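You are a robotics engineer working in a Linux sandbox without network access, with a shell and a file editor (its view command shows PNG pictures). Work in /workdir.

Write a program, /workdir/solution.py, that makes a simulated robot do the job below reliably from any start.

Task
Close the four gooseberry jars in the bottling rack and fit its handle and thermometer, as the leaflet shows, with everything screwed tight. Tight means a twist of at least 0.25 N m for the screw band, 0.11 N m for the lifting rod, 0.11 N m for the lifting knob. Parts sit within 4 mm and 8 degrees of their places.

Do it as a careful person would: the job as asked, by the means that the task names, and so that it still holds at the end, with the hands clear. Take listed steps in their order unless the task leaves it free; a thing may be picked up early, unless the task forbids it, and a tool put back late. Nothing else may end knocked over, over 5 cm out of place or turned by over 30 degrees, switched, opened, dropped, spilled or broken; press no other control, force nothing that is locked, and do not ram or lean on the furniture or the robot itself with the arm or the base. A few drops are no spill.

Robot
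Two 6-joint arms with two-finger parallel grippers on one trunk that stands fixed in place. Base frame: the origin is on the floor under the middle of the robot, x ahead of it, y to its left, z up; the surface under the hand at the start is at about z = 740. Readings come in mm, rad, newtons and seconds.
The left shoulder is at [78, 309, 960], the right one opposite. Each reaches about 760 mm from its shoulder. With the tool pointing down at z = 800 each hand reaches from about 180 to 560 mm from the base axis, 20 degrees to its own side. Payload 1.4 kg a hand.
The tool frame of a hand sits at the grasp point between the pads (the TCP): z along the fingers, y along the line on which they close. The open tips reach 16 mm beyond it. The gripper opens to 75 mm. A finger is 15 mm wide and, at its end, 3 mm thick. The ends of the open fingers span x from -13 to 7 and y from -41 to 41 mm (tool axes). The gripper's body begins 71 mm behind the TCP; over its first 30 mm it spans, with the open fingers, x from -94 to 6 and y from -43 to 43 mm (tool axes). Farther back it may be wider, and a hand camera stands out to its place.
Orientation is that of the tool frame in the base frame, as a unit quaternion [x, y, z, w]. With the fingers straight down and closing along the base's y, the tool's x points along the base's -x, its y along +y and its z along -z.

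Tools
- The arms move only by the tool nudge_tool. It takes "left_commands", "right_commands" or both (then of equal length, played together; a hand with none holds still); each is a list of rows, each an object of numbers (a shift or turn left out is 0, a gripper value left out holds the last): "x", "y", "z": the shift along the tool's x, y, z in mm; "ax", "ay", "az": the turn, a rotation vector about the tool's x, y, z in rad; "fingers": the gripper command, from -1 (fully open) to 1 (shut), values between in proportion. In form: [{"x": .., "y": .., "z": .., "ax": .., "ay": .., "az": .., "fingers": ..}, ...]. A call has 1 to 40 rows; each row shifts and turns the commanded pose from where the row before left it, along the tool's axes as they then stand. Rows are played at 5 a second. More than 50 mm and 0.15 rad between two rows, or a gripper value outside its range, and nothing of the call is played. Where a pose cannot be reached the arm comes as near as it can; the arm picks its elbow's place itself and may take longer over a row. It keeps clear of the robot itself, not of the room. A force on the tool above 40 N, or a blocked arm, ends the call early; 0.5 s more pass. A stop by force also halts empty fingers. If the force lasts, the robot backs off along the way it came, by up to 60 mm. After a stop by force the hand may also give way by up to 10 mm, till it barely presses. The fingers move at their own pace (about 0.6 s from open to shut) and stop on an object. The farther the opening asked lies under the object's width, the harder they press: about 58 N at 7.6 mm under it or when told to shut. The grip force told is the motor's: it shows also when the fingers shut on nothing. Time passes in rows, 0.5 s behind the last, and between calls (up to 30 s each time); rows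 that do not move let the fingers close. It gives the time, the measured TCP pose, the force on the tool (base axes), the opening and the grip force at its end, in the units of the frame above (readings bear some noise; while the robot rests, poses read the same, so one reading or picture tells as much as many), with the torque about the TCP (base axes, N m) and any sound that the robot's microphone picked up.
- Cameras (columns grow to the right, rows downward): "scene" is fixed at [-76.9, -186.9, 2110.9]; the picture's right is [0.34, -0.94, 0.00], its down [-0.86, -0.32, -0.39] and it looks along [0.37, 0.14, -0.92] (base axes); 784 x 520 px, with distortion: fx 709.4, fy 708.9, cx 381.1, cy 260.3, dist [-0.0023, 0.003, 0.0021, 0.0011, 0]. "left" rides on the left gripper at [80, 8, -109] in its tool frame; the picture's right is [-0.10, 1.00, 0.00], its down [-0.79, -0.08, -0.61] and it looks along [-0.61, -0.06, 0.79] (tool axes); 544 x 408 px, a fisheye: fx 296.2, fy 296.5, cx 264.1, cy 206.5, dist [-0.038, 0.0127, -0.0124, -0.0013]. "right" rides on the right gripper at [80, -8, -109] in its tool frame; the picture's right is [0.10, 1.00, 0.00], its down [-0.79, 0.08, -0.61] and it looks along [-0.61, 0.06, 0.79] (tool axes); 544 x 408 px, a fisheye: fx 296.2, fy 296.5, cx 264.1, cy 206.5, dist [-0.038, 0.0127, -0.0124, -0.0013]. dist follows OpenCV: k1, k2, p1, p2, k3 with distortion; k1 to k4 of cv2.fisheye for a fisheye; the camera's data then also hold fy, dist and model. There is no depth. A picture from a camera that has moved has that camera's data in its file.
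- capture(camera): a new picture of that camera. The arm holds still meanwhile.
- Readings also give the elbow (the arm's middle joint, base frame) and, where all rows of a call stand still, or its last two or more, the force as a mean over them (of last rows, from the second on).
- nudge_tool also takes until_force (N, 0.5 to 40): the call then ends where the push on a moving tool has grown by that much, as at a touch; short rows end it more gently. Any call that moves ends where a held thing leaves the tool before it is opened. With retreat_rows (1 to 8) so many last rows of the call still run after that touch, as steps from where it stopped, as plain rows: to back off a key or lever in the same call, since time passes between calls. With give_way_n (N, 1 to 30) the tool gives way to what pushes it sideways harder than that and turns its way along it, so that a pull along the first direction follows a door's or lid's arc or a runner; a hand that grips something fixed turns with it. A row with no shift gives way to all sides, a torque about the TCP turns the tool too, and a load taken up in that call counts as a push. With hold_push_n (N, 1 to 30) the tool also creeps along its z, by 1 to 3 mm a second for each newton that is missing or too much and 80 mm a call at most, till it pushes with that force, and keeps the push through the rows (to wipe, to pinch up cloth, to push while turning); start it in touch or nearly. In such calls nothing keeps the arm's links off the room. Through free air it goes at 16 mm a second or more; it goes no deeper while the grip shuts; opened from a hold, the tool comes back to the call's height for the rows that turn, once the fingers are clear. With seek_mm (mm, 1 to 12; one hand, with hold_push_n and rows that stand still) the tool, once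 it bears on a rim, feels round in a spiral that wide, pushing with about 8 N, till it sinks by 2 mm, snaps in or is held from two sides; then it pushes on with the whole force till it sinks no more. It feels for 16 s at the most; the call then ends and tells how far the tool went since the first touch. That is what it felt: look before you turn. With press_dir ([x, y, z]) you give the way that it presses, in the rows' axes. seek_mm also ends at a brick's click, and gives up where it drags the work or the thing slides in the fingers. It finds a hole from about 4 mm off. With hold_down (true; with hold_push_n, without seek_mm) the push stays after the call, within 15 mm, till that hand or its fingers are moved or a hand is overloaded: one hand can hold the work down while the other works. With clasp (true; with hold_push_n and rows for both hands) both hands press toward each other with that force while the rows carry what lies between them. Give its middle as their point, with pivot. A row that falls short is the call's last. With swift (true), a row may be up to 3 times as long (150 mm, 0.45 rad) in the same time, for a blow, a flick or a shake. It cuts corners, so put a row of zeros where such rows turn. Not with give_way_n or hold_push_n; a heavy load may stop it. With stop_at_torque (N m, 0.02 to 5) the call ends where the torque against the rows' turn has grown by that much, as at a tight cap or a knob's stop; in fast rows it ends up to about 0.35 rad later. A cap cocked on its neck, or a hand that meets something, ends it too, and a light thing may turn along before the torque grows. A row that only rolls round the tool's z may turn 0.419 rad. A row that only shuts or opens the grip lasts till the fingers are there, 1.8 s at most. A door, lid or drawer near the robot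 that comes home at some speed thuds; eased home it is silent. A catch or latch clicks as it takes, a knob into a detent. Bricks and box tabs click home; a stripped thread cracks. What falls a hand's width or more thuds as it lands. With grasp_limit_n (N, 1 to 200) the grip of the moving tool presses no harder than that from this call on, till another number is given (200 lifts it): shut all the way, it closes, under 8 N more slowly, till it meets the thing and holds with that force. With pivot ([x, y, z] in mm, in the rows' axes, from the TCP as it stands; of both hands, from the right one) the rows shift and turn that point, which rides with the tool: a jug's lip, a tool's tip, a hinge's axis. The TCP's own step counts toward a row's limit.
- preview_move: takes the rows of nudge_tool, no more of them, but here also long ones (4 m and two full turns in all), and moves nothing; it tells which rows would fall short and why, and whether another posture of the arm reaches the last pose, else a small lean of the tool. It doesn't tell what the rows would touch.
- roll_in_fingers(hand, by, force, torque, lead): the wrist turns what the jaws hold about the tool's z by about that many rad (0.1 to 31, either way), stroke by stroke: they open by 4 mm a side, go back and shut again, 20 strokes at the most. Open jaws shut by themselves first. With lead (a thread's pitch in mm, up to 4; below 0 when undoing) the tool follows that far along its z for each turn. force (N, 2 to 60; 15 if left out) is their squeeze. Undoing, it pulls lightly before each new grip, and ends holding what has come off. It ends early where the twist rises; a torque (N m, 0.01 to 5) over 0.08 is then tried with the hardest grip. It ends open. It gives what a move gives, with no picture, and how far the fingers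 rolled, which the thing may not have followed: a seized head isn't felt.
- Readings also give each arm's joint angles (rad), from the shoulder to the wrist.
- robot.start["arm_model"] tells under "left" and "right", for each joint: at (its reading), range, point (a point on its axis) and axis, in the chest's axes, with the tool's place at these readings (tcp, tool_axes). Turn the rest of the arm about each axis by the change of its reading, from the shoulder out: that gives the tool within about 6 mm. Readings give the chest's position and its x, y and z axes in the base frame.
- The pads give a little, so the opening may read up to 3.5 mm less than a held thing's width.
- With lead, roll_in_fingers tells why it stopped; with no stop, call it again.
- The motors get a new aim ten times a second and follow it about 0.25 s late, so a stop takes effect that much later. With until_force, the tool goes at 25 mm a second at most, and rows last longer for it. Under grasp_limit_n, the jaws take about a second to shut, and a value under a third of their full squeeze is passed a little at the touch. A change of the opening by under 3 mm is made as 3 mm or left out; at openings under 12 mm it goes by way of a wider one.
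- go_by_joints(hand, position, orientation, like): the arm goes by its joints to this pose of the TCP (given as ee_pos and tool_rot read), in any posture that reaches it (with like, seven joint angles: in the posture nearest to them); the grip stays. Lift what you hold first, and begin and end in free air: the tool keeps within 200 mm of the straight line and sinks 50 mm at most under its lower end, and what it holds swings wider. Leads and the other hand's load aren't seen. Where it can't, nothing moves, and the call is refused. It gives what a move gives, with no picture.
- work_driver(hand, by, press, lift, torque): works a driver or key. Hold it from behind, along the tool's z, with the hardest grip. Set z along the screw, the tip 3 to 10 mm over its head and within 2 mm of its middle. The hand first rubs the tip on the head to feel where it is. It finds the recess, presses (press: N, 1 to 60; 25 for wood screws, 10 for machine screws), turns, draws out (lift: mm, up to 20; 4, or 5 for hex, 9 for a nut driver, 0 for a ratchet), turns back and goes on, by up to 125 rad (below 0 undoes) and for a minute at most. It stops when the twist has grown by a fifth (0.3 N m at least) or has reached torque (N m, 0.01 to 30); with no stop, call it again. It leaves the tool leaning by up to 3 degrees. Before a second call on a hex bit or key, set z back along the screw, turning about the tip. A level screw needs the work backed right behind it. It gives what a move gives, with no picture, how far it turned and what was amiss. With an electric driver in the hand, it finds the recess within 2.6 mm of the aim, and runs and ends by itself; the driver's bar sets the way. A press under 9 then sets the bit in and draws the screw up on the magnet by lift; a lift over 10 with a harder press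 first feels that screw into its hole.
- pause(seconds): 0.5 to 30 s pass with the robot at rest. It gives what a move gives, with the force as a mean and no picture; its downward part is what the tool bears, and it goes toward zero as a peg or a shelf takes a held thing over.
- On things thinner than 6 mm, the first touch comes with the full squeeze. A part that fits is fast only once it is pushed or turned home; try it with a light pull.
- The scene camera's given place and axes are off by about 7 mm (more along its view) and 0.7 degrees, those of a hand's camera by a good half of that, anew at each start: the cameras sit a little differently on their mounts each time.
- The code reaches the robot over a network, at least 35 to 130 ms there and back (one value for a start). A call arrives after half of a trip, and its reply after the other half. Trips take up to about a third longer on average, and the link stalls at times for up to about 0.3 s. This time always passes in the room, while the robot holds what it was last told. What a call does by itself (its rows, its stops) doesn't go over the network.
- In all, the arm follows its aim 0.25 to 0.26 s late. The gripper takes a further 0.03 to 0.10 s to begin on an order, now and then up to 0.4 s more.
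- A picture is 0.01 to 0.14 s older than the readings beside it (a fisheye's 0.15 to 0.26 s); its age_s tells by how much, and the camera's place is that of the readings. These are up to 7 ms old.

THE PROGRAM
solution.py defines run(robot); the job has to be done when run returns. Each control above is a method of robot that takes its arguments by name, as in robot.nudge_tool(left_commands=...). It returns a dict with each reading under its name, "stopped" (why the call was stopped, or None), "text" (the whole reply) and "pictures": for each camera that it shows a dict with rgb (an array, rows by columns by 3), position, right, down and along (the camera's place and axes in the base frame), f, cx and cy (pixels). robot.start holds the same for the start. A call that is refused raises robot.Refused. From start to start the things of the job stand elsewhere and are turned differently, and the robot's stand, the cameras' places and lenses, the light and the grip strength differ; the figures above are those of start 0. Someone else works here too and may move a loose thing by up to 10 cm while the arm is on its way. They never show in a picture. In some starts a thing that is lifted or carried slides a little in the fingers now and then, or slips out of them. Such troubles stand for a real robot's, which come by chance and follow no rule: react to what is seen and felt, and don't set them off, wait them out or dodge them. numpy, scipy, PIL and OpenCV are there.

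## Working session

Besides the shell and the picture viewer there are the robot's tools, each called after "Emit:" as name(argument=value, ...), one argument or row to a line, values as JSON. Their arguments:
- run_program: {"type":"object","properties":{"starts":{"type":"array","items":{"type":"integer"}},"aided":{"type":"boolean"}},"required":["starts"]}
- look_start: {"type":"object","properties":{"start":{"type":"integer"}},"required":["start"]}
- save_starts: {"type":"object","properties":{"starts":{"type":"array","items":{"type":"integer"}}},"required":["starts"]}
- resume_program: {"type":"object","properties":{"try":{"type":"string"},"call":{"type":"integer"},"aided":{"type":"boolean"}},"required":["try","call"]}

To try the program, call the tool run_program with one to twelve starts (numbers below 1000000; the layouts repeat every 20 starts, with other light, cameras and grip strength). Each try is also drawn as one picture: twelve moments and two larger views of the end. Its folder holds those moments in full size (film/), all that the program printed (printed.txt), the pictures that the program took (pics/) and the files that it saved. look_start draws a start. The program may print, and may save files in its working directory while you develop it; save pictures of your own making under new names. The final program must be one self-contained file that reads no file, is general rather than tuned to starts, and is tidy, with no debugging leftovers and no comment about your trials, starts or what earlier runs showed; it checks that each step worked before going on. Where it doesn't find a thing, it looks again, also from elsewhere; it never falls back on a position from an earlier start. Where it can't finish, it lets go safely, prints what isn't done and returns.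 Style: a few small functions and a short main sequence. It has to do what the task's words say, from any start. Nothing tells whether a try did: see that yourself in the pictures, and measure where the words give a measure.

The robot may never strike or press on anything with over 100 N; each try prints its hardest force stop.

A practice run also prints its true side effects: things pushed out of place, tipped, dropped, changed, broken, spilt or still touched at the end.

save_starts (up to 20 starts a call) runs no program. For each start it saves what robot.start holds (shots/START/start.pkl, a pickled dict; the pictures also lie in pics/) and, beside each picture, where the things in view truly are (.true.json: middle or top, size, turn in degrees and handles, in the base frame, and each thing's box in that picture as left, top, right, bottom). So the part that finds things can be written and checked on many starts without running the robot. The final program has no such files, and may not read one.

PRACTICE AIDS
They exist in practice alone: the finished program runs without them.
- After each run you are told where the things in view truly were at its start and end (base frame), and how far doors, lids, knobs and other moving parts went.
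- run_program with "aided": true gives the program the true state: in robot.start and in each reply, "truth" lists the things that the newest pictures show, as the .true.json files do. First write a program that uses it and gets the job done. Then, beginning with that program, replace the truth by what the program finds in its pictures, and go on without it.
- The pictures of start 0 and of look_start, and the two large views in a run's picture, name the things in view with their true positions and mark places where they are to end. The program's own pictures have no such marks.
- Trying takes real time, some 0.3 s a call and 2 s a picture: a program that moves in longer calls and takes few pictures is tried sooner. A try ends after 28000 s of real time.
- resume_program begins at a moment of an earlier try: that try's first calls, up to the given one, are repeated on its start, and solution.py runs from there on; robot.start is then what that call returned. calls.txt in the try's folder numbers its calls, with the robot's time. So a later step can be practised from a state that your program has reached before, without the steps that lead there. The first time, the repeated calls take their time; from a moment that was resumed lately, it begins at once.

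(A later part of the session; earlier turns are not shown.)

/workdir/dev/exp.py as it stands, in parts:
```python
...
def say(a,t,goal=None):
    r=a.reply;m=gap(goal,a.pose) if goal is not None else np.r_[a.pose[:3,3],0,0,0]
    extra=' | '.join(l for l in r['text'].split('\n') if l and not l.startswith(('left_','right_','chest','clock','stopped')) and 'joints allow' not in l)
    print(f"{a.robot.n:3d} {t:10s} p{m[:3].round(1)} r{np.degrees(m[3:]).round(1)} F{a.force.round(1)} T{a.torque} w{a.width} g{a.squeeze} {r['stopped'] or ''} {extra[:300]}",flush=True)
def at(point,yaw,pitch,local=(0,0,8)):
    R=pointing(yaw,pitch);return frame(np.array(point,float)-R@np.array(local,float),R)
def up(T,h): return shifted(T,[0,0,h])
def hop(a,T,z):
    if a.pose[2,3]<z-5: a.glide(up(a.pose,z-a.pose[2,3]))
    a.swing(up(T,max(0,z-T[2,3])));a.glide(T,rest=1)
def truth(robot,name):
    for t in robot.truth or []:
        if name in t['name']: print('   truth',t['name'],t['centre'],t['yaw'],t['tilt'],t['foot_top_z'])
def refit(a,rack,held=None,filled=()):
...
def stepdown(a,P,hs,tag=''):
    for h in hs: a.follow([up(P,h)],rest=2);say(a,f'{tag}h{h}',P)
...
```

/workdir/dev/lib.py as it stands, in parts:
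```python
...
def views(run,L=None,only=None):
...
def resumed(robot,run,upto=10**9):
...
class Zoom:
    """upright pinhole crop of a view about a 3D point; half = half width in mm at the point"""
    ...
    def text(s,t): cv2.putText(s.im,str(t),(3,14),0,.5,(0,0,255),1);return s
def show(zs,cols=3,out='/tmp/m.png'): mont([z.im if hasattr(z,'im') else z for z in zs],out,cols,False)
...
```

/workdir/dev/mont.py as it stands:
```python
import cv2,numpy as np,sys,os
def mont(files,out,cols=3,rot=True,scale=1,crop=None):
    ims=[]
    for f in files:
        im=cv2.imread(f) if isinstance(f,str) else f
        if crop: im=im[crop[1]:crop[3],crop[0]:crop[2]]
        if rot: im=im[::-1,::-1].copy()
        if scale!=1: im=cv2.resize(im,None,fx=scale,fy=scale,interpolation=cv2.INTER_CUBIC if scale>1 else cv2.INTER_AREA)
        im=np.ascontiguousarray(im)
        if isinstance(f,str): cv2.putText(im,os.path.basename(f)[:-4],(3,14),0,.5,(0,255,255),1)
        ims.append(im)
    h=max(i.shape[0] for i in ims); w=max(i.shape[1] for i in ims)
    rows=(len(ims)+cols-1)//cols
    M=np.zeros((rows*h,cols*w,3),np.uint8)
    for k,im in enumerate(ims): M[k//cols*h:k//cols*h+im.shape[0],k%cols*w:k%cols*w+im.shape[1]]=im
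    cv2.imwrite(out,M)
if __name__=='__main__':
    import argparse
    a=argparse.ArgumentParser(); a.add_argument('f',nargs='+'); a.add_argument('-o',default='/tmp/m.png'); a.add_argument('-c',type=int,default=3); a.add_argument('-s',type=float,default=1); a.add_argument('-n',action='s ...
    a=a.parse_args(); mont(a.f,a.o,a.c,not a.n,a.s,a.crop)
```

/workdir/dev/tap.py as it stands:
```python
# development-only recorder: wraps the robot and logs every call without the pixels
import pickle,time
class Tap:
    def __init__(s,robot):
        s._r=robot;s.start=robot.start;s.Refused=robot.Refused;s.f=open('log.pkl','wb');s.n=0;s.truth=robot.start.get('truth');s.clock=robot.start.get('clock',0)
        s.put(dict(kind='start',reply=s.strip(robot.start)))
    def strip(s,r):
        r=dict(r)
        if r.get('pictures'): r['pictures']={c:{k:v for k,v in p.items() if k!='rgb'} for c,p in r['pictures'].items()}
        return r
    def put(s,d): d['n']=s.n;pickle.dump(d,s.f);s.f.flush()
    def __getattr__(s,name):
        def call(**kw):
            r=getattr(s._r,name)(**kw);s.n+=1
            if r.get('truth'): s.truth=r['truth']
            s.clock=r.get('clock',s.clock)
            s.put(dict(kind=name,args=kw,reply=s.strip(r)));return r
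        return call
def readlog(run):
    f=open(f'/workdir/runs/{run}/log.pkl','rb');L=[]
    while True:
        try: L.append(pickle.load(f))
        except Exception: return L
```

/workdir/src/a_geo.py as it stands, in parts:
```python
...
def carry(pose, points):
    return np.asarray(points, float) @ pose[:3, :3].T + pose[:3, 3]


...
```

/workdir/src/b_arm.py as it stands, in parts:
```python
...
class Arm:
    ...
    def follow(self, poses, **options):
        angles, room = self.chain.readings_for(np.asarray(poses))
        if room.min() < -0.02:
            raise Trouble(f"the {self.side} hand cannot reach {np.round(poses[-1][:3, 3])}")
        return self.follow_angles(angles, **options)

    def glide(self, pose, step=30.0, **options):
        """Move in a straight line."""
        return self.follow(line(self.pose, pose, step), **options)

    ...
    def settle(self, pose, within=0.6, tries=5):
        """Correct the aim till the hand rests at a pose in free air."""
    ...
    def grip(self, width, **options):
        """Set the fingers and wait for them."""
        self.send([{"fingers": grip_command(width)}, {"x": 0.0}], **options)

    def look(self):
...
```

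Emit:
resume_program(
  try="008_start18",
  call=103,
  aided=true,
)

```text
start 18: the program crashed; ended at 281 s after 62 calls; force stops 0; side effects: br jar1 is still touched; picture: runs/009_start18/film.png
truly, at the start (base frame, mm): bottling rack middle [467.0, -28.0, 765.0], turned -88.0 degrees; gooseberry jar middle [308.0, -170.0, 781.0], turned 126.0 degrees; rubber ring middle [335.0, 135.0, 764.0], turned -90.0 degrees; glass lid middle [329.0, 376.0, 751.0], turned 54.0 degrees; gooseberry jar middle [449.0, -213.0, 786.0], turned 1.0 degrees; rubber ring middle [410.0, 135.0, 764.0], turned -90.0 degrees; glass lid middle [410.0, 210.0, 761.0], turned -90.0 degrees; gooseberry jar middle [621.0, -414.0, 776.0], turned 101.0 degrees; rubber ring middle [485.0, 135.0, 764.0], turned -90.0 degrees; glass lid middle [485.0, 210.0, 761.0], turned -90.0 degrees; gooseberry jar middle [627.0, -257.0, 782.0], turned 138.0 degrees; rubber ring middle [560.0, 135.0, 764.0], turned -90.0 degrees; glass lid middle [604.0, 34.0, 751.0], turned -110.0 degrees; bottling thermometer middle [560.0, 285.0, 821.0], turned -90.0 degrees; screw band middle [299.0, -315.0, 760.0], turned -4.0 degrees; screw band middle [410.0, -342.0, 760.0], turned -89.0 degrees
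truly, at the end (base frame, mm): bottling rack middle [467.0, -28.0, 765.0], turned -88.0 degrees; gooseberry jar middle [308.0, -170.0, 781.0], turned 126.0 degrees; rubber ring middle [335.0, 135.0, 764.0], turned -90.0 degrees; glass lid middle [329.0, 376.0, 751.0], turned 54.0 degrees; gooseberry jar middle [420.0, -75.0, 820.0], turned -28.0 degrees; rubber ring middle [410.0, 135.0, 764.0], turned -91.0 degrees; glass lid middle [410.0, 210.0, 761.0], turned -90.0 degrees; gooseberry jar middle [621.0, -414.0, 776.0], turned 101.0 degrees; rubber ring middle [485.0, 135.0, 764.0], turned -90.0 degrees; glass lid middle [485.0, 210.0, 761.0], turned -90.0 degrees; gooseberry jar middle [627.0, -257.0, 782.0], turned 138.0 degrees; rubber ring middle [560.0, 135.0, 764.0], turned -90.0 degrees; glass lid middle [604.0, 34.0, 751.0], turned -110.0 degrees; bottling thermometer middle [560.0, 285.0, 821.0], turned -90.0 degrees; screw band middle [299.0, -315.0, 760.0], turned -4.0 degrees; screw band middle [410.0, -342.0, 760.0], turned -89.0 degrees
0.  ] w0.0 g32.8  
 50 h8         p[ 1.1 -1.7 12.5] r[-0.2 -0.2 -0.1] F[0.  0.2 1.5] T[-0.02  0.04 -0.03] w0.0 g32.8  
 51 h5         p[ 1.  -1.6  9.7] r[-0.2 -0.2 -0.1] F[ 1.1 -0.6  0.8] T[0.   0.   0.01] w0.0 g32.9  
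 52 h2         p[ 1.4 -2.   7. ] r[-0.3 -0.3 -0.1] F[1.2 0.4 0.7] T[ 0.03 -0.01  0.01] w0.0 g32.7  
 53 h0         p[ 0.7 -1.3  3.8] r[-0.2 -0.1 -0.1] F[ 0.3 -0.9  1.2] T[ 0.03 -0.02  0.01] w0.0 g32.7  
 54 h-2        p[ 1.3 -1.9  3.4] r[-0.3 -0.3 -0.1] F[0.1 0.6 0.3] T[ 0.02 -0.03  0.05] w0.0 g33.3  
 55 h-4        p[ 0.8 -1.4  0.3] r[-0.2 -0.2 -0.1] F[0.1 0.1 0.4] T[-0.01  0.04  0.  ] w0.0 g32.6  
 56 h-6        p[ 0.8 -1.4 -1.4] r[-0.2 -0.2 -0.1] F[ 0.  -0.1 -0.4] T[-0.03  0.02  0.04] w0.0 g32.6  
 57 h-8        p[ 1.3 -1.9 -2.6] r[-0.3 -0.3 -0.1] F[ 0.1 -0.4 -0.1] T[ 0.05  0.02 -0.03] w0.0 g33.4  
 59 open       p[ 1.1 -1.5 -2. ] r[-0.2 -0.2 -0.1] F[ 0.4 -0.1  2.1] T[-0.05 -0.01  0.  ] w14.3 g0.0  
   truth rubber ring [335.0, 135.0, 764.0] -90.0 0 [762.0, 765.0]
   truth rubber ring [410.0, 135.0, 764.0] -91.0 0 [762.0, 765.0]
   truth rubber ring [485.0, 135.0, 764.0] -90.0 0 [762.0, 765.0]
   truth rubber ring [560.0, 135.0, 764.0] -90.0 0 [762.0, 765.0]
Traceback (most recent call last):
  File "solution.py", line 12, in run
    held=pick(L,LID,frame([411,212,747]),15,-25,15,(0,0,10),50,15)
  File "/workdir/dev/exp.py", line 41, in pick
    a.grip(opening);T=locate(a,kind,T,at(carry(T,hz*UP),yaw,pitch,local),heights);G=at(carry(T,hz*UP),yaw,pitch,local)
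                      ~~~~~~^^^^^^^^^^^^^^^^^^^^^^^^^^^^^^^^^^^^^^^^^^^^^^^^^^^^^
  File "/workdir/dev/exp.py", line 25, in locate
    if i==0: P=shifted(P,-P[:3,0]*[1,1,0]*30);hop(a,P,930)
                                              ~~~^^^^^^^^^
  File "/workdir/dev/exp.py", line 11, in hop
    if a.pose[2,3]<z-5: a.glide(up(a.pose,z-a.pose[2,3]))
                        ~~~~~~~^^^^^^^^^^^^^^^^^^^^^^^^^^
  File "/workdir/src/b_arm.py", line 184, in glide
    return self.follow(line(self.pose, pose, step), **options)
           ~~~~~~~~~~~^^^^^^^^^^^^^^^^^^^^^^^^^^^^^^^^^^^^^^^^
  File "/workdir/src/b_arm.py", line 179, in follow
    raise Trouble(f"the {self.side} hand cannot reach {np.round(poses[-1][:3, 3])}")
lib.Trouble: the left hand cannot reach [423. -73. 930.]
```

```bash
cd /workdir; cut -c1-175 runs/009_start18/printed.txt | head -12; cat > /tmp/a.py <<'E'
import sys;sys.path.insert(0,'/workdir/dev')
from lib import *
V=views('009_start18')
show([Zoom(v,carry(v.tool,[0,0,15]),35,500,.8,up=-v.tool[:3,0]).text(v.n) for v in V[2:5]],3)
E
python /tmp/a.py
```

```text
resume keys ['stopped', 'text', 'clock', 'chest position', 'chest axes', 'truth', 'pictures', 'arm_model']
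located ring [411.27 136.45 759.74] 0.89
 16 settled    p[-1.1  0.5 -0.6] r[ 0.2  0.2 -0.1] F[ 0.6 -0.1 -0.6] T[ 0.   -0.04 -0.01] w58.1 g0.1  
 18 grip       p[-0.4  0.4 -0.1] r[ 0.2  0.1 -0. ] F[0.2 0.  0.3] T[0.03 0.02 0.02] w43.9 g5.1  
 20 lift       p[ 0.7  0.3 24.4] r[ 0.2 -0.  -0.3] F[ 2.9 -0.3 -0.6] T[0.02 0.02 0.02] w29.6 g0.1 stopped in row 4 (left hand): the held thing left the tool; the commanded pos
held [ 0.31 -0.26 13.64] [-0.25  0.21 13.78] [-0.29  1.5   0.08] 0.04094408167476516
 22 grip8      p[409.2 138.1 797.4] r[0. 0. 0.] F[ 2.9 -0.5 -0.2] T[-0.01  0.   -0.02] w12.9 g0.2  
 24 grip15     p[409.2 138.1 797.1] r[0. 0. 0.] F[-0.9 -0.3  0.5] T[-0.02  0.    0.  ] w0.0 g32.1  
 26 grip4      p[409.3 138.  797.1] r[0. 0. 0.] F[-0.5  0.7 -0.3] T[-0.02  0.    0.03] w0.0 g33.0  
rack [ 1.8  -1.23  0.12] [-0.05  0.15 -0.12] 1.0 96.0
 48 hover      p[ 0.3 -1.1 14.3] r[-0.1 -0.  -0.2] F[-0.5  1.1 -0.2] T[0.02 0.   0.  ] w0.0 g32.8  
 50 h8         p[ 1.1 -1.7 12.5] r[-0.2 -0.2 -0.1] F[0.  0.2 1.5] T[-0.02  0.04 -0.03] w0.0 g32.8  
```

View /tmp/m.png

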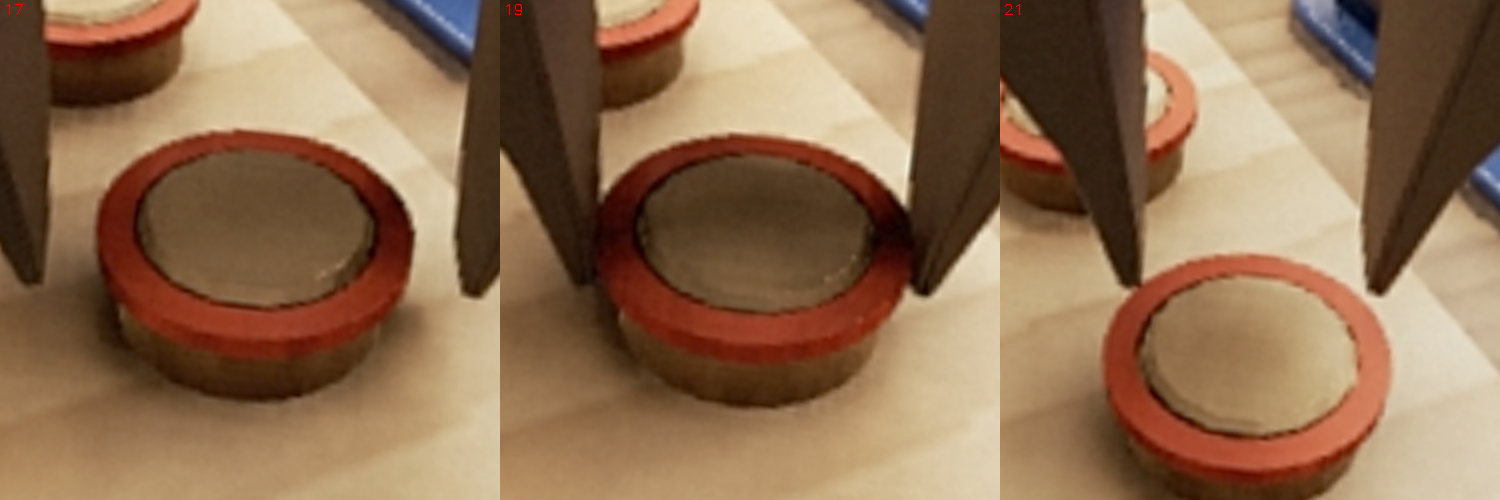

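```bash
cd /workdir; cat > solution.py <<'E'
import sys;sys.path.insert(0,'/workdir/dev')
from exp import *
def run(robot):
    robot,A,log=resumed(robot,'006_start18');L=A['left'];robot.tag='ring'
    G=at([411.3,136.4,761.4],-25,15,(0,0,11));hop(L,up(G,20),930);L.grip(54,grasp_limit_n=30)
    for f in(9,18,35):
        L.settle(up(G,20));L.glide(G,step=8,rest=1);L.settle(G);say(L,'settled',G)
        L.grip(0,grasp_limit_n=f);say(L,'grip',G);L.look()
        for h in(3,5,7,9,12,20):
            ok=L.follow([up(G,h)],rest=2);say(L,f'h{h}',G)
            if h in(7,20): L.look()
            if not ok: break
        truth(robot,'ring')
        if ok:
            L.settle(up(G,12));stepdown(L,G,(6,2,0,-2))
        L.grip(54,grasp_limit_n=30);L.glide(up(G,20))
E
sed -i "s/if name in t\['name'\]: print/if name in t['name'] and (near is None or np.hypot(*(np.array(t['centre'][:2])-near[:2]))<45): print/; s/def truth(robot,name)/def truth(robot,name,near=None)/" dev/exp.py; sed -i "s/truth(robot,'ring')/truth(robot,'ring',G[:3,3])/" solution.py
```

```text
(no output)
```

Emit:
resume_program(
  try="008_start18",
  call=103,
  aided=true,
)

```text
start 18: the program ran to its end; ended at 301 s after 88 calls; force stops 0; side effects: none; picture: runs/010_start18/film.png
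truly, at the start (base frame, mm): bottling rack middle [467.0, -28.0, 765.0], turned -88.0 degrees; gooseberry jar middle [308.0, -170.0, 781.0], turned 126.0 degrees; rubber ring middle [335.0, 135.0, 764.0], turned -90.0 degrees; glass lid middle [329.0, 376.0, 751.0], turned 54.0 degrees; gooseberry jar middle [449.0, -213.0, 786.0], turned 1.0 degrees; rubber ring middle [410.0, 135.0, 764.0], turned -90.0 degrees; glass lid middle [410.0, 210.0, 761.0], turned -90.0 degrees; gooseberry jar middle [621.0, -414.0, 776.0], turned 101.0 degrees; rubber ring middle [485.0, 135.0, 764.0], turned -90.0 degrees; glass lid middle [485.0, 210.0, 761.0], turned -90.0 degrees; gooseberry jar middle [627.0, -257.0, 782.0], turned 138.0 degrees; rubber ring middle [560.0, 135.0, 764.0], turned -90.0 degrees; glass lid middle [604.0, 34.0, 751.0], turned -110.0 degrees; bottling thermometer middle [560.0, 285.0, 821.0], turned -90.0 degrees; screw band middle [299.0, -315.0, 760.0], turned -4.0 degrees; screw band middle [410.0, -342.0, 760.0], turned -89.0 degrees
truly, at the end (base frame, mm): bottling rack middle [467.0, -28.0, 765.0], turned -88.0 degrees; gooseberry jar middle [308.0, -170.0, 781.0], turned 126.0 degrees; rubber ring middle [330.0, 133.0, 764.0], turned -90.0 degrees; glass lid middle [329.0, 376.0, 751.0], turned 54.0 degrees; gooseberry jar middle [423.0, -77.0, 784.0], turned -27.0 degrees; rubber ring middle [674.0, 170.0, 742.0], turned -65.0 degrees; glass lid middle [404.0, 207.0, 761.0], turned -90.0 degrees; gooseberry jar middle [621.0, -414.0, 776.0], turned 101.0 degrees; rubber ring middle [480.0, 134.0, 764.0], turned -90.0 degrees; glass lid middle [479.0, 208.0, 761.0], turned -90.0 degrees; gooseberry jar middle [627.0, -257.0, 782.0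], turned 138.0 degrees; rubber ring middle [555.0, 134.0, 764.0], turned -90.0 degrees; glass lid middle [604.0, 34.0, 751.0], turned -110.0 degrees; bottling thermometer middle [554.0, 283.0, 821.0], turned -90.0 degrees; screw band middle [299.0, -315.0, 760.0], turned -4.0 degrees; screw band middle [410.0, -342.0, 760.0], turned -89.0 degrees
e commanded pose is now the measured one 
 35 settled    p[-0.2 -0.1 -1. ] r[ 0.1  0.  -0.2] F[ 0.5  0.1 -0.6] T[0.01 0.02 0.02] w54.1 g0.1  
 36 grip       p[-0.4  0.4 -0.9] r[ 0.3  0.1 -0.2] F[ 0.3 -1.1  0.1] T[ 0.1  -0.03  0.04] w38.4 g14.3  
 38 h3         p[-0.3  0.6 -0.6] r[ 0.3  0.1 -0.1] F[ 1.1 -0.9 -2.1] T[0.04 0.02 0.03] w38.4 g14.5  
 39 h5         p[-0.3  0.6 -0.5] r[ 0.3  0.1 -0.1] F[ 0.2 -0.7 -3.4] T[ 0.03 -0.04 -0.01] w38.4 g14.4  
 40 h7         p[-0.2  0.6 -0.4] r[ 0.3  0.  -0.1] F[ 1.6 -0.4 -4.2] T[-0.02  0.01  0.  ] w38.4 g14.0  
 42 h9         p[-0.3  0.6 -0.2] r[ 0.3  0.1 -0. ] F[ 0.2 -0.7 -5.5] T[-0.07  0.04 -0.07] w38.4 g14.8  
 43 h12        p[-1.1  0.9  0.2] r[ 0.4  0.3 -0.1] F[ 1.3 -0.6 -5.3] T[-0.06 -0.03 -0.06] w38.4 g14.1  
 44 h20        p[-5.   2.9  6. ] r[ 0.8  1.  -0.3] F[ 0.6 -0.7 -5.1] T[ 0.07 -0.02  0.02] w38.4 g15.1  
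 51 h6         p[-1.6 -0.1  8.6] r[0.2 0.5 0. ] F[ 0.2  0.4 -4.6] T[0.04 0.05 0.03] w38.8 g15.2  
 52 h2         p[-1.1 -0.7  6.4] r[ 0.1  0.4 -0. ] F[-1.1  0.  -3.9] T[0.13 0.01 0.05] w38.8 g14.4  
 53 h0         p[-1.2 -0.7  4. ] r[0.1 0.6 0.1] F[-0.8  0.2 -3.9] T[0.12 0.02 0.04] w38.4 g14.5  
 54 h-2        p[-1.1 -1.   2. ] r[-0.1  0.3  0. ] F[-0.9  0.4 -3.4] T[0.17 0.   0.04] w38.4 g14.6  
 67 settled    p[-0.  -0.6 -0.5] r[-0.1  0.1 -0. ] F[-0.3 -0.5  0.4] T[0.   0.02 0.02] w53.4 g0.0  
 68 grip       p[-0.3 -0.7 -0.6] r[-0.1  0.1 -0.1] F[-0.7  0.4  0.9] T[ 0.15 -0.05  0.06] w38.1 g32.9  
 70 h3         p[-0.3 -0.6 -0.3] r[-0.1  0.1 -0.1] F[ 0.7 -1.  -1.8] T[ 0.11 -0.03  0.02] w38.1 g32.8  
 71 h5         p[-0.3 -0.7 -0.2] r[-0.1  0.1 -0.1] F[ 0.8 -0.3 -4.3] T[ 0.1  -0.07  0.02] w38.1 g33.3  
 72 h7         p[-0.3 -0.6 -0.2] r[-0.1  0.1 -0.1] F[ 2.  -1.6 -4.9] T[ 0.06 -0.03 -0.04] w38.1 g33.1  
 74 h9         p[-0.5 -0.7  0.1] r[-0.1  0.2 -0.1] F[ 1.1 -1.2 -5.2] T[-0.01  0.02 -0.06] w38.1 g33.6  
 75 h12        p[-1.4 -0.3  0.3] r[-0.   0.4 -0.4] F[ 1.8 -0.5 -6.7] T[-0.09  0.   -0.11] w38.1 g32.8  
 76 h20        p[-6.5  1.   3.7] r[ 0.3  1.8 -0.5] F[ 0.5  0.1 -6.8] T[-0.26  0.07 -0.1 ] w38.1 g32.8  
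 83 h6         p[-3.  -0.6  7.1] r[-0.3  1.4  0.7] F[ 0.3 -0.8 -5.3] T[-0.08  0.09 -0.05] w38.1 g32.6  
 84 h2         p[-2.9 -0.6  6.3] r[-0.3  1.3  0.7] F[-0.8 -1.6 -4.1] T[0.06 0.07 0.02] w38.1 g33.2  
 85 h0         p[-2.6 -0.1  5.4] r[-0.2  1.   0.7] F[-1.6 -0.2 -4.2] T[0.06 0.02 0.03] w38.1 g32.7  
 86 h-2        p[-2.8 -0.1  3.9] r[0.1 1.  0.8] F[-2.  -1.  -3.4] T[ 0.3  -0.07  0.03] w38.1 g33.0
```

```bash
cd /workdir; cut -c1-135 runs/010_start18/printed.txt | sed 's/ T\[[^]]*\]//'
```

```text
resume keys ['stopped', 'text', 'clock', 'chest position', 'chest axes', 'truth', 'pictures', 'arm_model']
 15 settled    p[1.1 0.7 0.7] r[ 0.2  0.1 -0. ] F[-0.7 -0.1  0.2] w55.1 g0.1  
 16 grip       p[1.1 0.7 0.7] r[0.2 0.1 0.1] F[ 0.1 -0.4  0.1] w43.5 g8.8  
 18 h3         p[0.7 0.8 0.8] r[0.2 0.2 0. ] F[-0.6 -0.1 -0.1] w43.5 g9.2  
 19 h5         p[0.5 0.9 0.9] r[0.2 0.2 0. ] F[ 0.8  0.  -1.1] w43.5 g9.3  
 20 h7         p[0.3 0.9 1.9] r[0.2 0.2 0.1] F[ 0.5 -0.9 -0.5] w43.5 g9.3  
 22 h9         p[-0.9  0.7  7.3] r[0.  0.4 0.1] F[-0.5  1.8  4.1] w29.2 g8.8 stopped in row 3 (left hand): the hel
 35 settled    p[-0.2 -0.1 -1. ] r[ 0.1  0.  -0.2] F[ 0.5  0.1 -0.6] w54.1 g0.1  
 36 grip       p[-0.4  0.4 -0.9] r[ 0.3  0.1 -0.2] F[ 0.3 -1.1  0.1] w38.4 g14.3  
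 38 h3         p[-0.3  0.6 -0.6] r[ 0.3  0.1 -0.1] F[ 1.1 -0.9 -2.1] w38.4 g14.5  
 39 h5         p[-0.3  0.6 -0.5] r[ 0.3  0.1 -0.1] F[ 0.2 -0.7 -3.4] w38.4 g14.4  
 40 h7         p[-0.2  0.6 -0.4] r[ 0.3  0.  -0.1] F[ 1.6 -0.4 -4.2] w38.4 g14.0  
 42 h9         p[-0.3  0.6 -0.2] r[ 0.3  0.1 -0. ] F[ 0.2 -0.7 -5.5] w38.4 g14.8  
 43 h12        p[-1.1  0.9  0.2] r[ 0.4  0.3 -0.1] F[ 1.3 -0.6 -5.3] w38.4 g14.1  
 44 h20        p[-5.   2.9  6. ] r[ 0.8  1.  -0.3] F[ 0.6 -0.7 -5.1] w38.4 g15.1  
 51 h6         p[-1.6 -0.1  8.6] r[0.2 0.5 0. ] F[ 0.2  0.4 -4.6] w38.8 g15.2  
 52 h2         p[-1.1 -0.7  6.4] r[ 0.1  0.4 -0. ] F[-1.1  0.  -3.9] w38.8 g14.4  
 53 h0         p[-1.2 -0.7  4. ] r[0.1 0.6 0.1] F[-0.8  0.2 -3.9] w38.4 g14.5  
 54 h-2        p[-1.1 -1.   2. ] r[-0.1  0.3  0. ] F[-0.9  0.4 -3.4] w38.4 g14.6  
 67 settled    p[-0.  -0.6 -0.5] r[-0.1  0.1 -0. ] F[-0.3 -0.5  0.4] w53.4 g0.0  
 68 grip       p[-0.3 -0.7 -0.6] r[-0.1  0.1 -0.1] F[-0.7  0.4  0.9] w38.1 g32.9  
 70 h3         p[-0.3 -0.6 -0.3] r[-0.1  0.1 -0.1] F[ 0.7 -1.  -1.8] w38.1 g32.8  
 71 h5         p[-0.3 -0.7 -0.2] r[-0.1  0.1 -0.1] F[ 0.8 -0.3 -4.3] w38.1 g33.3  
 72 h7         p[-0.3 -0.6 -0.2] r[-0.1  0.1 -0.1] F[ 2.  -1.6 -4.9] w38.1 g33.1  
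 74 h9         p[-0.5 -0.7  0.1] r[-0.1  0.2 -0.1] F[ 1.1 -1.2 -5.2] w38.1 g33.6  
 75 h12        p[-1.4 -0.3  0.3] r[-0.   0.4 -0.4] F[ 1.8 -0.5 -6.7] w38.1 g32.8  
 76 h20        p[-6.5  1.   3.7] r[ 0.3  1.8 -0.5] F[ 0.5  0.1 -6.8] w38.1 g32.8  
 83 h6         p[-3.  -0.6  7.1] r[-0.3  1.4  0.7] F[ 0.3 -0.8 -5.3] w38.1 g32.6  
 84 h2         p[-2.9 -0.6  6.3] r[-0.3  1.3  0.7] F[-0.8 -1.6 -4.1] w38.1 g33.2  
 85 h0         p[-2.6 -0.1  5.4] r[-0.2  1.   0.7] F[-1.6 -0.2 -4.2] w38.1 g32.7  
 86 h-2        p[-2.8 -0.1  3.9] r[0.1 1.  0.8] F[-2.  -1.  -3.4] w38.1 g33.0  
```

```bash
cd /workdir; cat > /tmp/a.py <<'E'
import sys;sys.path.insert(0,'/workdir/dev')
from lib import *
V=views('010_start18')
show([Zoom(v,carry(v.tool,[0,0,15]),35,450,.8,up=-v.tool[:3,0]).text(v.n) for v in V[:3]],3)
E
python /tmp/a.py
```

```text
(no output)
```

View /tmp/m.png

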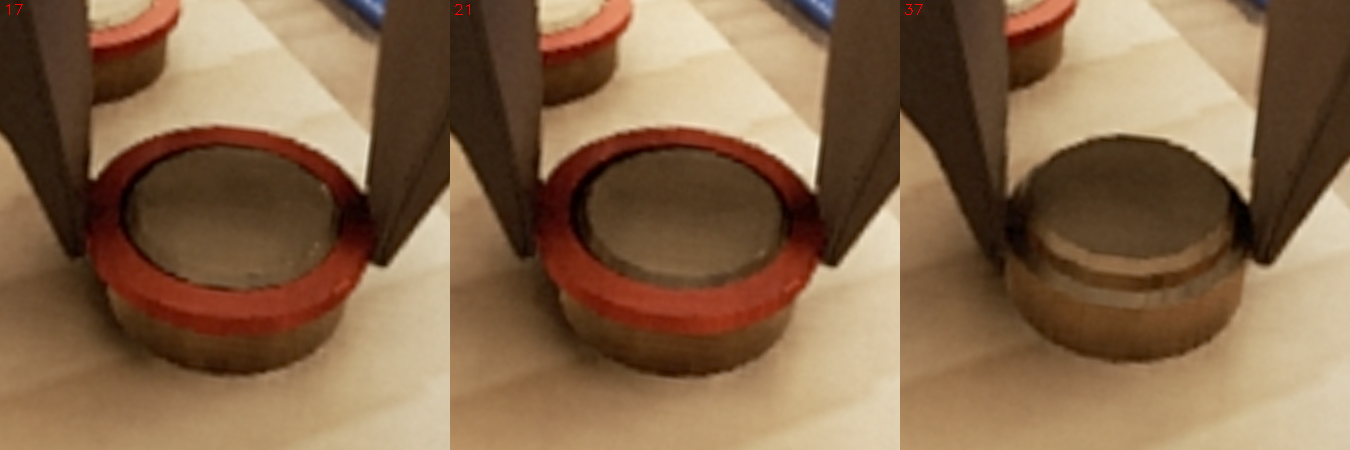

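```bash
cd /workdir; sed -i 's/ T{a.torque} w/ T{a.torque[2]:.2f} w/' dev/exp.py; cat > solution.py <<'E'
import sys;sys.path.insert(0,'/workdir/dev')
from exp import *
def run(robot):
    robot,A,log=resumed(robot,'006_start18');L=A['left'];robot.tag='ring'
    G=at([411.3,136.4,761.4],-25,15,(0,0,11));hop(L,up(G,20),930);L.grip(54,grasp_limit_n=30)
    L.settle(up(G,20));L.glide(G,step=8,rest=1);L.settle(G);say(L,'settled',G)
    L.grip(47);say(L,'grip',G);L.grip(43);say(L,'grip',G);L.look()
    for h in(4,6,7,8,9,10,12,20):
        ok=L.follow([up(G,h)],rest=2);say(L,f'h{h}',G);L.look()
        if not ok: break
    for w in(40,37): L.grip(w);say(L,'grip',G);L.look()
E
```

```text
(no output)
```

Emit:
resume_program(
  try="008_start18",
  call=103,
)

```text
start 18: the program ran to its end; ended at 238 s after 36 calls; force stops 0; side effects: none; picture: runs/011_start18/film.png
truly, at the start (base frame, mm): bottling rack middle [467.0, -28.0, 765.0], turned -88.0 degrees; gooseberry jar middle [308.0, -170.0, 781.0], turned 126.0 degrees; rubber ring middle [335.0, 135.0, 764.0], turned -90.0 degrees; glass lid middle [329.0, 376.0, 751.0], turned 54.0 degrees; gooseberry jar middle [449.0, -213.0, 786.0], turned 1.0 degrees; rubber ring middle [410.0, 135.0, 764.0], turned -90.0 degrees; glass lid middle [410.0, 210.0, 761.0], turned -90.0 degrees; gooseberry jar middle [621.0, -414.0, 776.0], turned 101.0 degrees; rubber ring middle [485.0, 135.0, 764.0], turned -90.0 degrees; glass lid middle [485.0, 210.0, 761.0], turned -90.0 degrees; gooseberry jar middle [627.0, -257.0, 782.0], turned 138.0 degrees; rubber ring middle [560.0, 135.0, 764.0], turned -90.0 degrees; glass lid middle [604.0, 34.0, 751.0], turned -110.0 degrees; bottling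 thermometer middle [560.0, 285.0, 821.0], turned -90.0 degrees; screw band middle [299.0, -315.0, 760.0], turned -4.0 degrees; screw band middle [410.0, -342.0, 760.0], turned -89.0 degrees
truly, at the end (base frame, mm): bottling rack middle [467.0, -28.0, 765.0], turned -88.0 degrees; gooseberry jar middle [308.0, -170.0, 781.0], turned 126.0 degrees; rubber ring middle [335.0, 135.0, 764.0], turned -90.0 degrees; glass lid middle [329.0, 376.0, 751.0], turned 54.0 degrees; gooseberry jar middle [423.0, -77.0, 784.0], turned -27.0 degrees; rubber ring middle [410.0, 136.0, 764.0], turned -92.0 degrees; glass lid middle [410.0, 210.0, 761.0], turned -90.0 degrees; gooseberry jar middle [621.0, -414.0, 776.0], turned 101.0 degrees; rubber ring middle [485.0, 135.0, 764.0], turned -90.0 degrees; glass lid middle [485.0, 210.0, 761.0], turned -90.0 degrees; gooseberry jar middle [627.0, -257.0, 782.0], turned 138.0 degrees; rubber ring middle [560.0, 135.0, 764.0], turned -90.0 degrees; glass lid middle [604.0, 34.0, 751.0], turned -110.0 degrees; bottling thermometer middle [560.0, 285.0, 821.0], turned -90.0 degrees; screw band middle [299.0, -315.0, 760.0], turned -4.0 degrees; screw band middle [410.0, -342.0, 760.0], turned -89.0 degrees
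resume keys ['stopped', 'text', 'clock', 'chest position', 'chest axes', 'pictures', 'arm_model']
 15 settled    p[0.9 1.3 0.1] r[ 0.1 -0.1  0. ] F[-0.8  0.8  0.2] T-0.05 w55.1 g0.1  
 16 grip       p[1.2 0.4 0.3] r[-0.2 -0.1 -0. ] F[ 0.8 -0.1 -0.2] T-0.02 w46.9 g0.0  
 17 grip       p[1.2 0.4 0.3] r[-0.1  0.1 -0. ] F[-0.7 -0.1  0.2] T-0.01 w43.9 g5.0  
 19 h4         p[0.8 0.6 0.9] r[0.  0.3 0. ] F[ 0.2 -0.7 -0.1] T-0.03 w43.9 g5.2  
 21 h6         p[0.8 0.5 1.9] r[0.  0.3 0. ] F[ 0.8 -1.  -0.4] T-0.02 w43.9 g5.1  
 23 h7         p[0.9 0.5 3. ] r[-0.   0.2  0. ] F[ 0.3  0.8 -0.6] T0.01 w43.9 g5.0  
 25 h8         p[0.8 0.6 3.7] r[-0.   0.3 -0. ] F[ 0.2 -0.2 -0.1] T-0.02 w43.9 g5.6  
 27 h9         p[0.5 0.6 4.7] r[0.1 0.5 0. ] F[-0.8 -0.2 -0.4] T0.03 w43.9 g4.0  
 29 h10        p[0.6 0.6 4.9] r[0.  0.4 0. ] F[ 0.  -0.4 -1.1] T0.00 w43.9 g5.3  
 31 h12        p[0.3 0.7 7.3] r[ 0.1  0.5 -0. ] F[ 0.4 -0.1 -0.7] T-0.02 w43.2 g0.3 stopped in row 3 (left hand): the held thing left the tool; the commanded pose is now the measured one 
 33 grip       p[0.4 0.7 7.2] r[ 0.1  0.5 -0. ] F[-0.5 -0.2 -0.6] T0.00 w40.1 g0.0  
 35 grip       p[0.4 0.7 7.2] r[ 0.1  0.5 -0. ] F[-0.5 -0.3 -0.5] T0.00 w37.1 g0.1
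```

```bash
cd /workdir; cat > /tmp/a.py <<'E'
import sys;sys.path.insert(0,'/workdir/dev')
from lib import *
V=views('011_start18')
show([Zoom(v,carry(v.tool,[0,0,15]),35,350,.8,up=-v.tool[:3,0]).text(v.n) for v in V[:12]],4)
E
python /tmp/a.py
```

```text
(no output)
```

View /tmp/m.png

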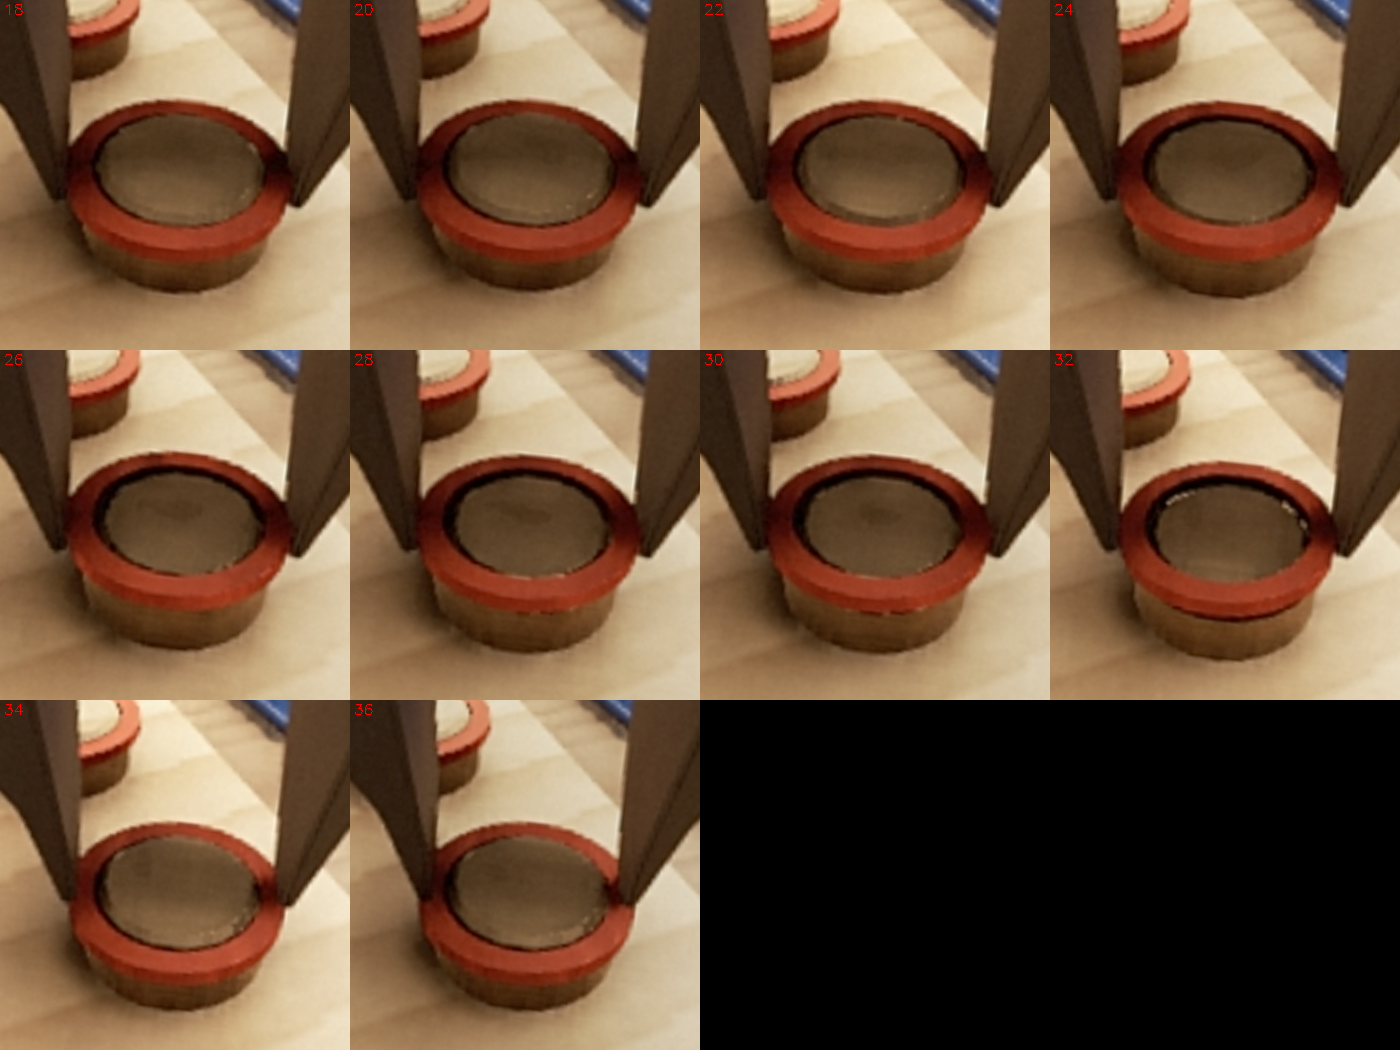

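```bash
cd /workdir; cat > solution.py <<'E'
import sys;sys.path.insert(0,'/workdir/dev')
from exp import *
def run(robot):
    robot,A,log=resumed(robot,'006_start18');L=A['left'];robot.tag='ring'
    G=at([411.3,136.4,761.4],-25,15,(0,0,11));L.grip(54,grasp_limit_n=30);L.glide(up(G,20))
    for w in(43,42,42):
        L.settle(up(G,20));L.glide(G,step=8,rest=1);L.settle(G);say(L,'settled',G)
        L.grip(47);L.grip(w);say(L,'grip',G)
        for h in(8,11,14,20,40):
            ok=L.follow([up(G,h)],rest=2);say(L,f'h{h}',G)
            if h>11 or not ok: L.look()
            if not ok: break
        if ok: return
        L.grip(54);L.glide(up(G,20))
E
```

```text
(no output)
```

Emit:
resume_program(
  try="011_start18",
  call=139,
)

```text
start 18: the program ran to its end; ended at 287 s after 47 calls; force stops 0; side effects: none; picture: runs/012_start18/film.png
truly, at the start (base frame, mm): bottling rack middle [467.0, -28.0, 765.0], turned -88.0 degrees; gooseberry jar middle [308.0, -170.0, 781.0], turned 126.0 degrees; rubber ring middle [335.0, 135.0, 764.0], turned -90.0 degrees; glass lid middle [329.0, 376.0, 751.0], turned 54.0 degrees; gooseberry jar middle [449.0, -213.0, 786.0], turned 1.0 degrees; rubber ring middle [410.0, 135.0, 764.0], turned -90.0 degrees; glass lid middle [410.0, 210.0, 761.0], turned -90.0 degrees; gooseberry jar middle [621.0, -414.0, 776.0], turned 101.0 degrees; rubber ring middle [485.0, 135.0, 764.0], turned -90.0 degrees; glass lid middle [485.0, 210.0, 761.0], turned -90.0 degrees; gooseberry jar middle [627.0, -257.0, 782.0], turned 138.0 degrees; rubber ring middle [560.0, 135.0, 764.0], turned -90.0 degrees; glass lid middle [604.0, 34.0, 751.0], turned -110.0 degrees; bottling thermometer middle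 [560.0, 285.0, 821.0], turned -90.0 degrees; screw band middle [299.0, -315.0, 760.0], turned -4.0 degrees; screw band middle [410.0, -342.0, 760.0], turned -89.0 degrees
truly, at the end (base frame, mm): bottling rack middle [467.0, -28.0, 765.0], turned -88.0 degrees; gooseberry jar middle [308.0, -170.0, 781.0], turned 126.0 degrees; rubber ring middle [335.0, 135.0, 764.0], turned -90.0 degrees; glass lid middle [329.0, 376.0, 751.0], turned 54.0 degrees; gooseberry jar middle [423.0, -77.0, 784.0], turned -27.0 degrees; rubber ring middle [410.0, 135.0, 764.0], turned -96.0 degrees; glass lid middle [410.0, 210.0, 761.0], turned -90.0 degrees; gooseberry jar middle [621.0, -414.0, 776.0], turned 101.0 degrees; rubber ring middle [485.0, 135.0, 764.0], turned -90.0 degrees; glass lid middle [485.0, 210.0, 761.0], turned -90.0 degrees; gooseberry jar middle [627.0, -257.0, 782.0], turned 138.0 degrees; rubber ring middle [560.0, 135.0, 764.0], turned -90.0 degrees; glass lid middle [604.0, 34.0, 751.0], turned -110.0 degrees; bottling thermometer middle [560.0, 285.0, 821.0], turned -90.0 degrees; screw band middle [299.0, -315.0, 760.0], turned -4.0 degrees; screw band middle [410.0, -342.0, 760.0], turned -89.0 degrees
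resume keys ['stopped', 'text', 'clock', 'chest position', 'chest axes', 'taken', 'pictures', 'arm_model']
 12 settled    p[ 0.5 -1.4  0.4] r[-0.1  0.2 -0.3] F[ 1.4 -1.2 -0.1] T-0.02 w54.1 g0.1  
 14 grip       p[ 0.3 -0.8 -0.6] r[-0.1  0.2 -0.3] F[ 0.4 -1.   0.3] T0.03 w43.9 g5.0  
 15 h8         p[-0.1 -0.5  2.1] r[-0.1  0.1 -0.3] F[ 0.2  0.1 -1.9] T-0.02 w43.9 g4.5  
 16 h11        p[-0.8 -0.2  5.9] r[-0.   0.3 -0.3] F[-0.2  0.  -0.5] T0.02 w43.2 g0.8 stopped in row 3 (left hand): the held thing left the tool; the commanded pose is now the measured one 
 23 settled    p[0.  0.  0.1] r[-0.  -0.2  0.1] F[-0.7  1.2  1. ] T0.00 w54.1 g0.1  
 25 grip       p[ 0.6 -0.2 -0.8] r[ 0.1 -0.  -0. ] F[-0.1  0.2 -0.3] T-0.01 w43.5 g8.1  
 26 h8         p[0.2 0.  2.4] r[ 0.1 -0.  -0.1] F[ 0.1 -0.1 -0.3] T0.00 w43.5 g8.9  
 27 h11        p[-0.6  0.4  7.5] r[ 0.2  0.1 -0.1] F[-0.3  0.1 -0.6] T0.03 w42.2 g0.2 stopped in row 3 (left hand): the held thing left the tool; the commanded pose is now the measured one 
 39 settled    p[-0.5 -0.4 -0.8] r[-0.  -0.1  0. ] F[-1.2  0.3 -1.3] T0.03 w54.1 g0.1  
 41 grip       p[-0.4 -0.5 -0.7] r[-0.  -0.1 -0. ] F[ 0.6 -0.4  0.4] T-0.02 w43.5 g7.4  
 42 h8         p[-0.9  0.2  3.9] r[0.3 0.2 0. ] F[-0.1 -0.3 -0.7] T0.00 w42.5 g2.8  
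 43 h11        p[-1.5  0.4  7.9] r[0.3 0.2 0.1] F[-0.3  0.8 -0.9] T0.00 w42.2 g0.1  
 44 h14        p[-1.7  0.6  9.6] r[0.3 0.2 0. ] F[ 0.4  0.2 -1.4] T0.02 w42.2 g0.1 stopped in row 1 (left hand): the held thing left the tool; the commanded pose is now the measured one
```

```bash
cd /workdir; cat > /tmp/a.py <<'E'
import sys;sys.path.insert(0,'/workdir/dev')
from lib import *
V=views('012_start18')
show([Zoom(v,carry(v.tool,[0,0,15]),35,500,.8,up=-v.tool[:3,0]).text(v.n) for v in V[:12]],3)
E
python /tmp/a.py
```

```text
(no output)
```

View /tmp/m.png

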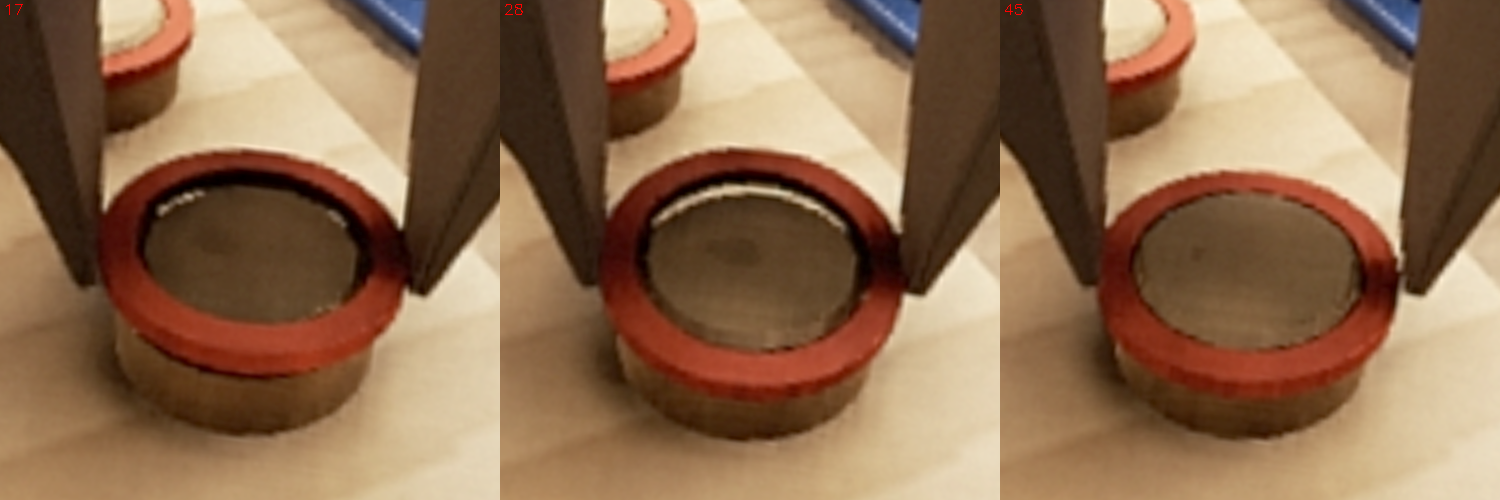

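```bash
cd /workdir; cat > solution.py <<'E'
import sys;sys.path.insert(0,'/workdir/dev')
from exp import *
def run(robot):
    robot,A,log=resumed(robot,'006_start18');L=A['left'];robot.tag='ring'
    G=at([411.3,136.4,761.4],-25,15,(-2,0,7));hop(L,up(G,20),930);L.grip(54,grasp_limit_n=30)
    L.settle(up(G,20));L.glide(G,step=8,rest=1);L.settle(G);say(L,'settled',G)
    L.grip(47);L.grip(41,grasp_limit_n=3);say(L,'grip',G);L.look()
    L.follow([up(G,25)]);say(L,'up',G);L.look();L.follow([up(G,25)]);say(L,'up',G);L.look()
    for i in range(2): robot.pause(seconds=3);L.look()
    for w in(38,35,32,29,26,20,14): L.grip(w);say(L,'grip',G);L.look()
E
cat > dev/hand.py <<'E'
import sys;sys.path.insert(0,'/workdir/dev')
from lib import *
V=views(sys.argv[1]);half=float(sys.argv[2]);a,b=(int(sys.argv[3]),int(sys.argv[4])) if len(sys.argv)>3 else (0,12)
show([Zoom(v,carry(v.tool,[0,0,15]),half,350,.8,up=-v.tool[:3,0]).text(f'{v.n} {v.width}') for v in V[a:b]],4)
E
```

```text
(no output)
```

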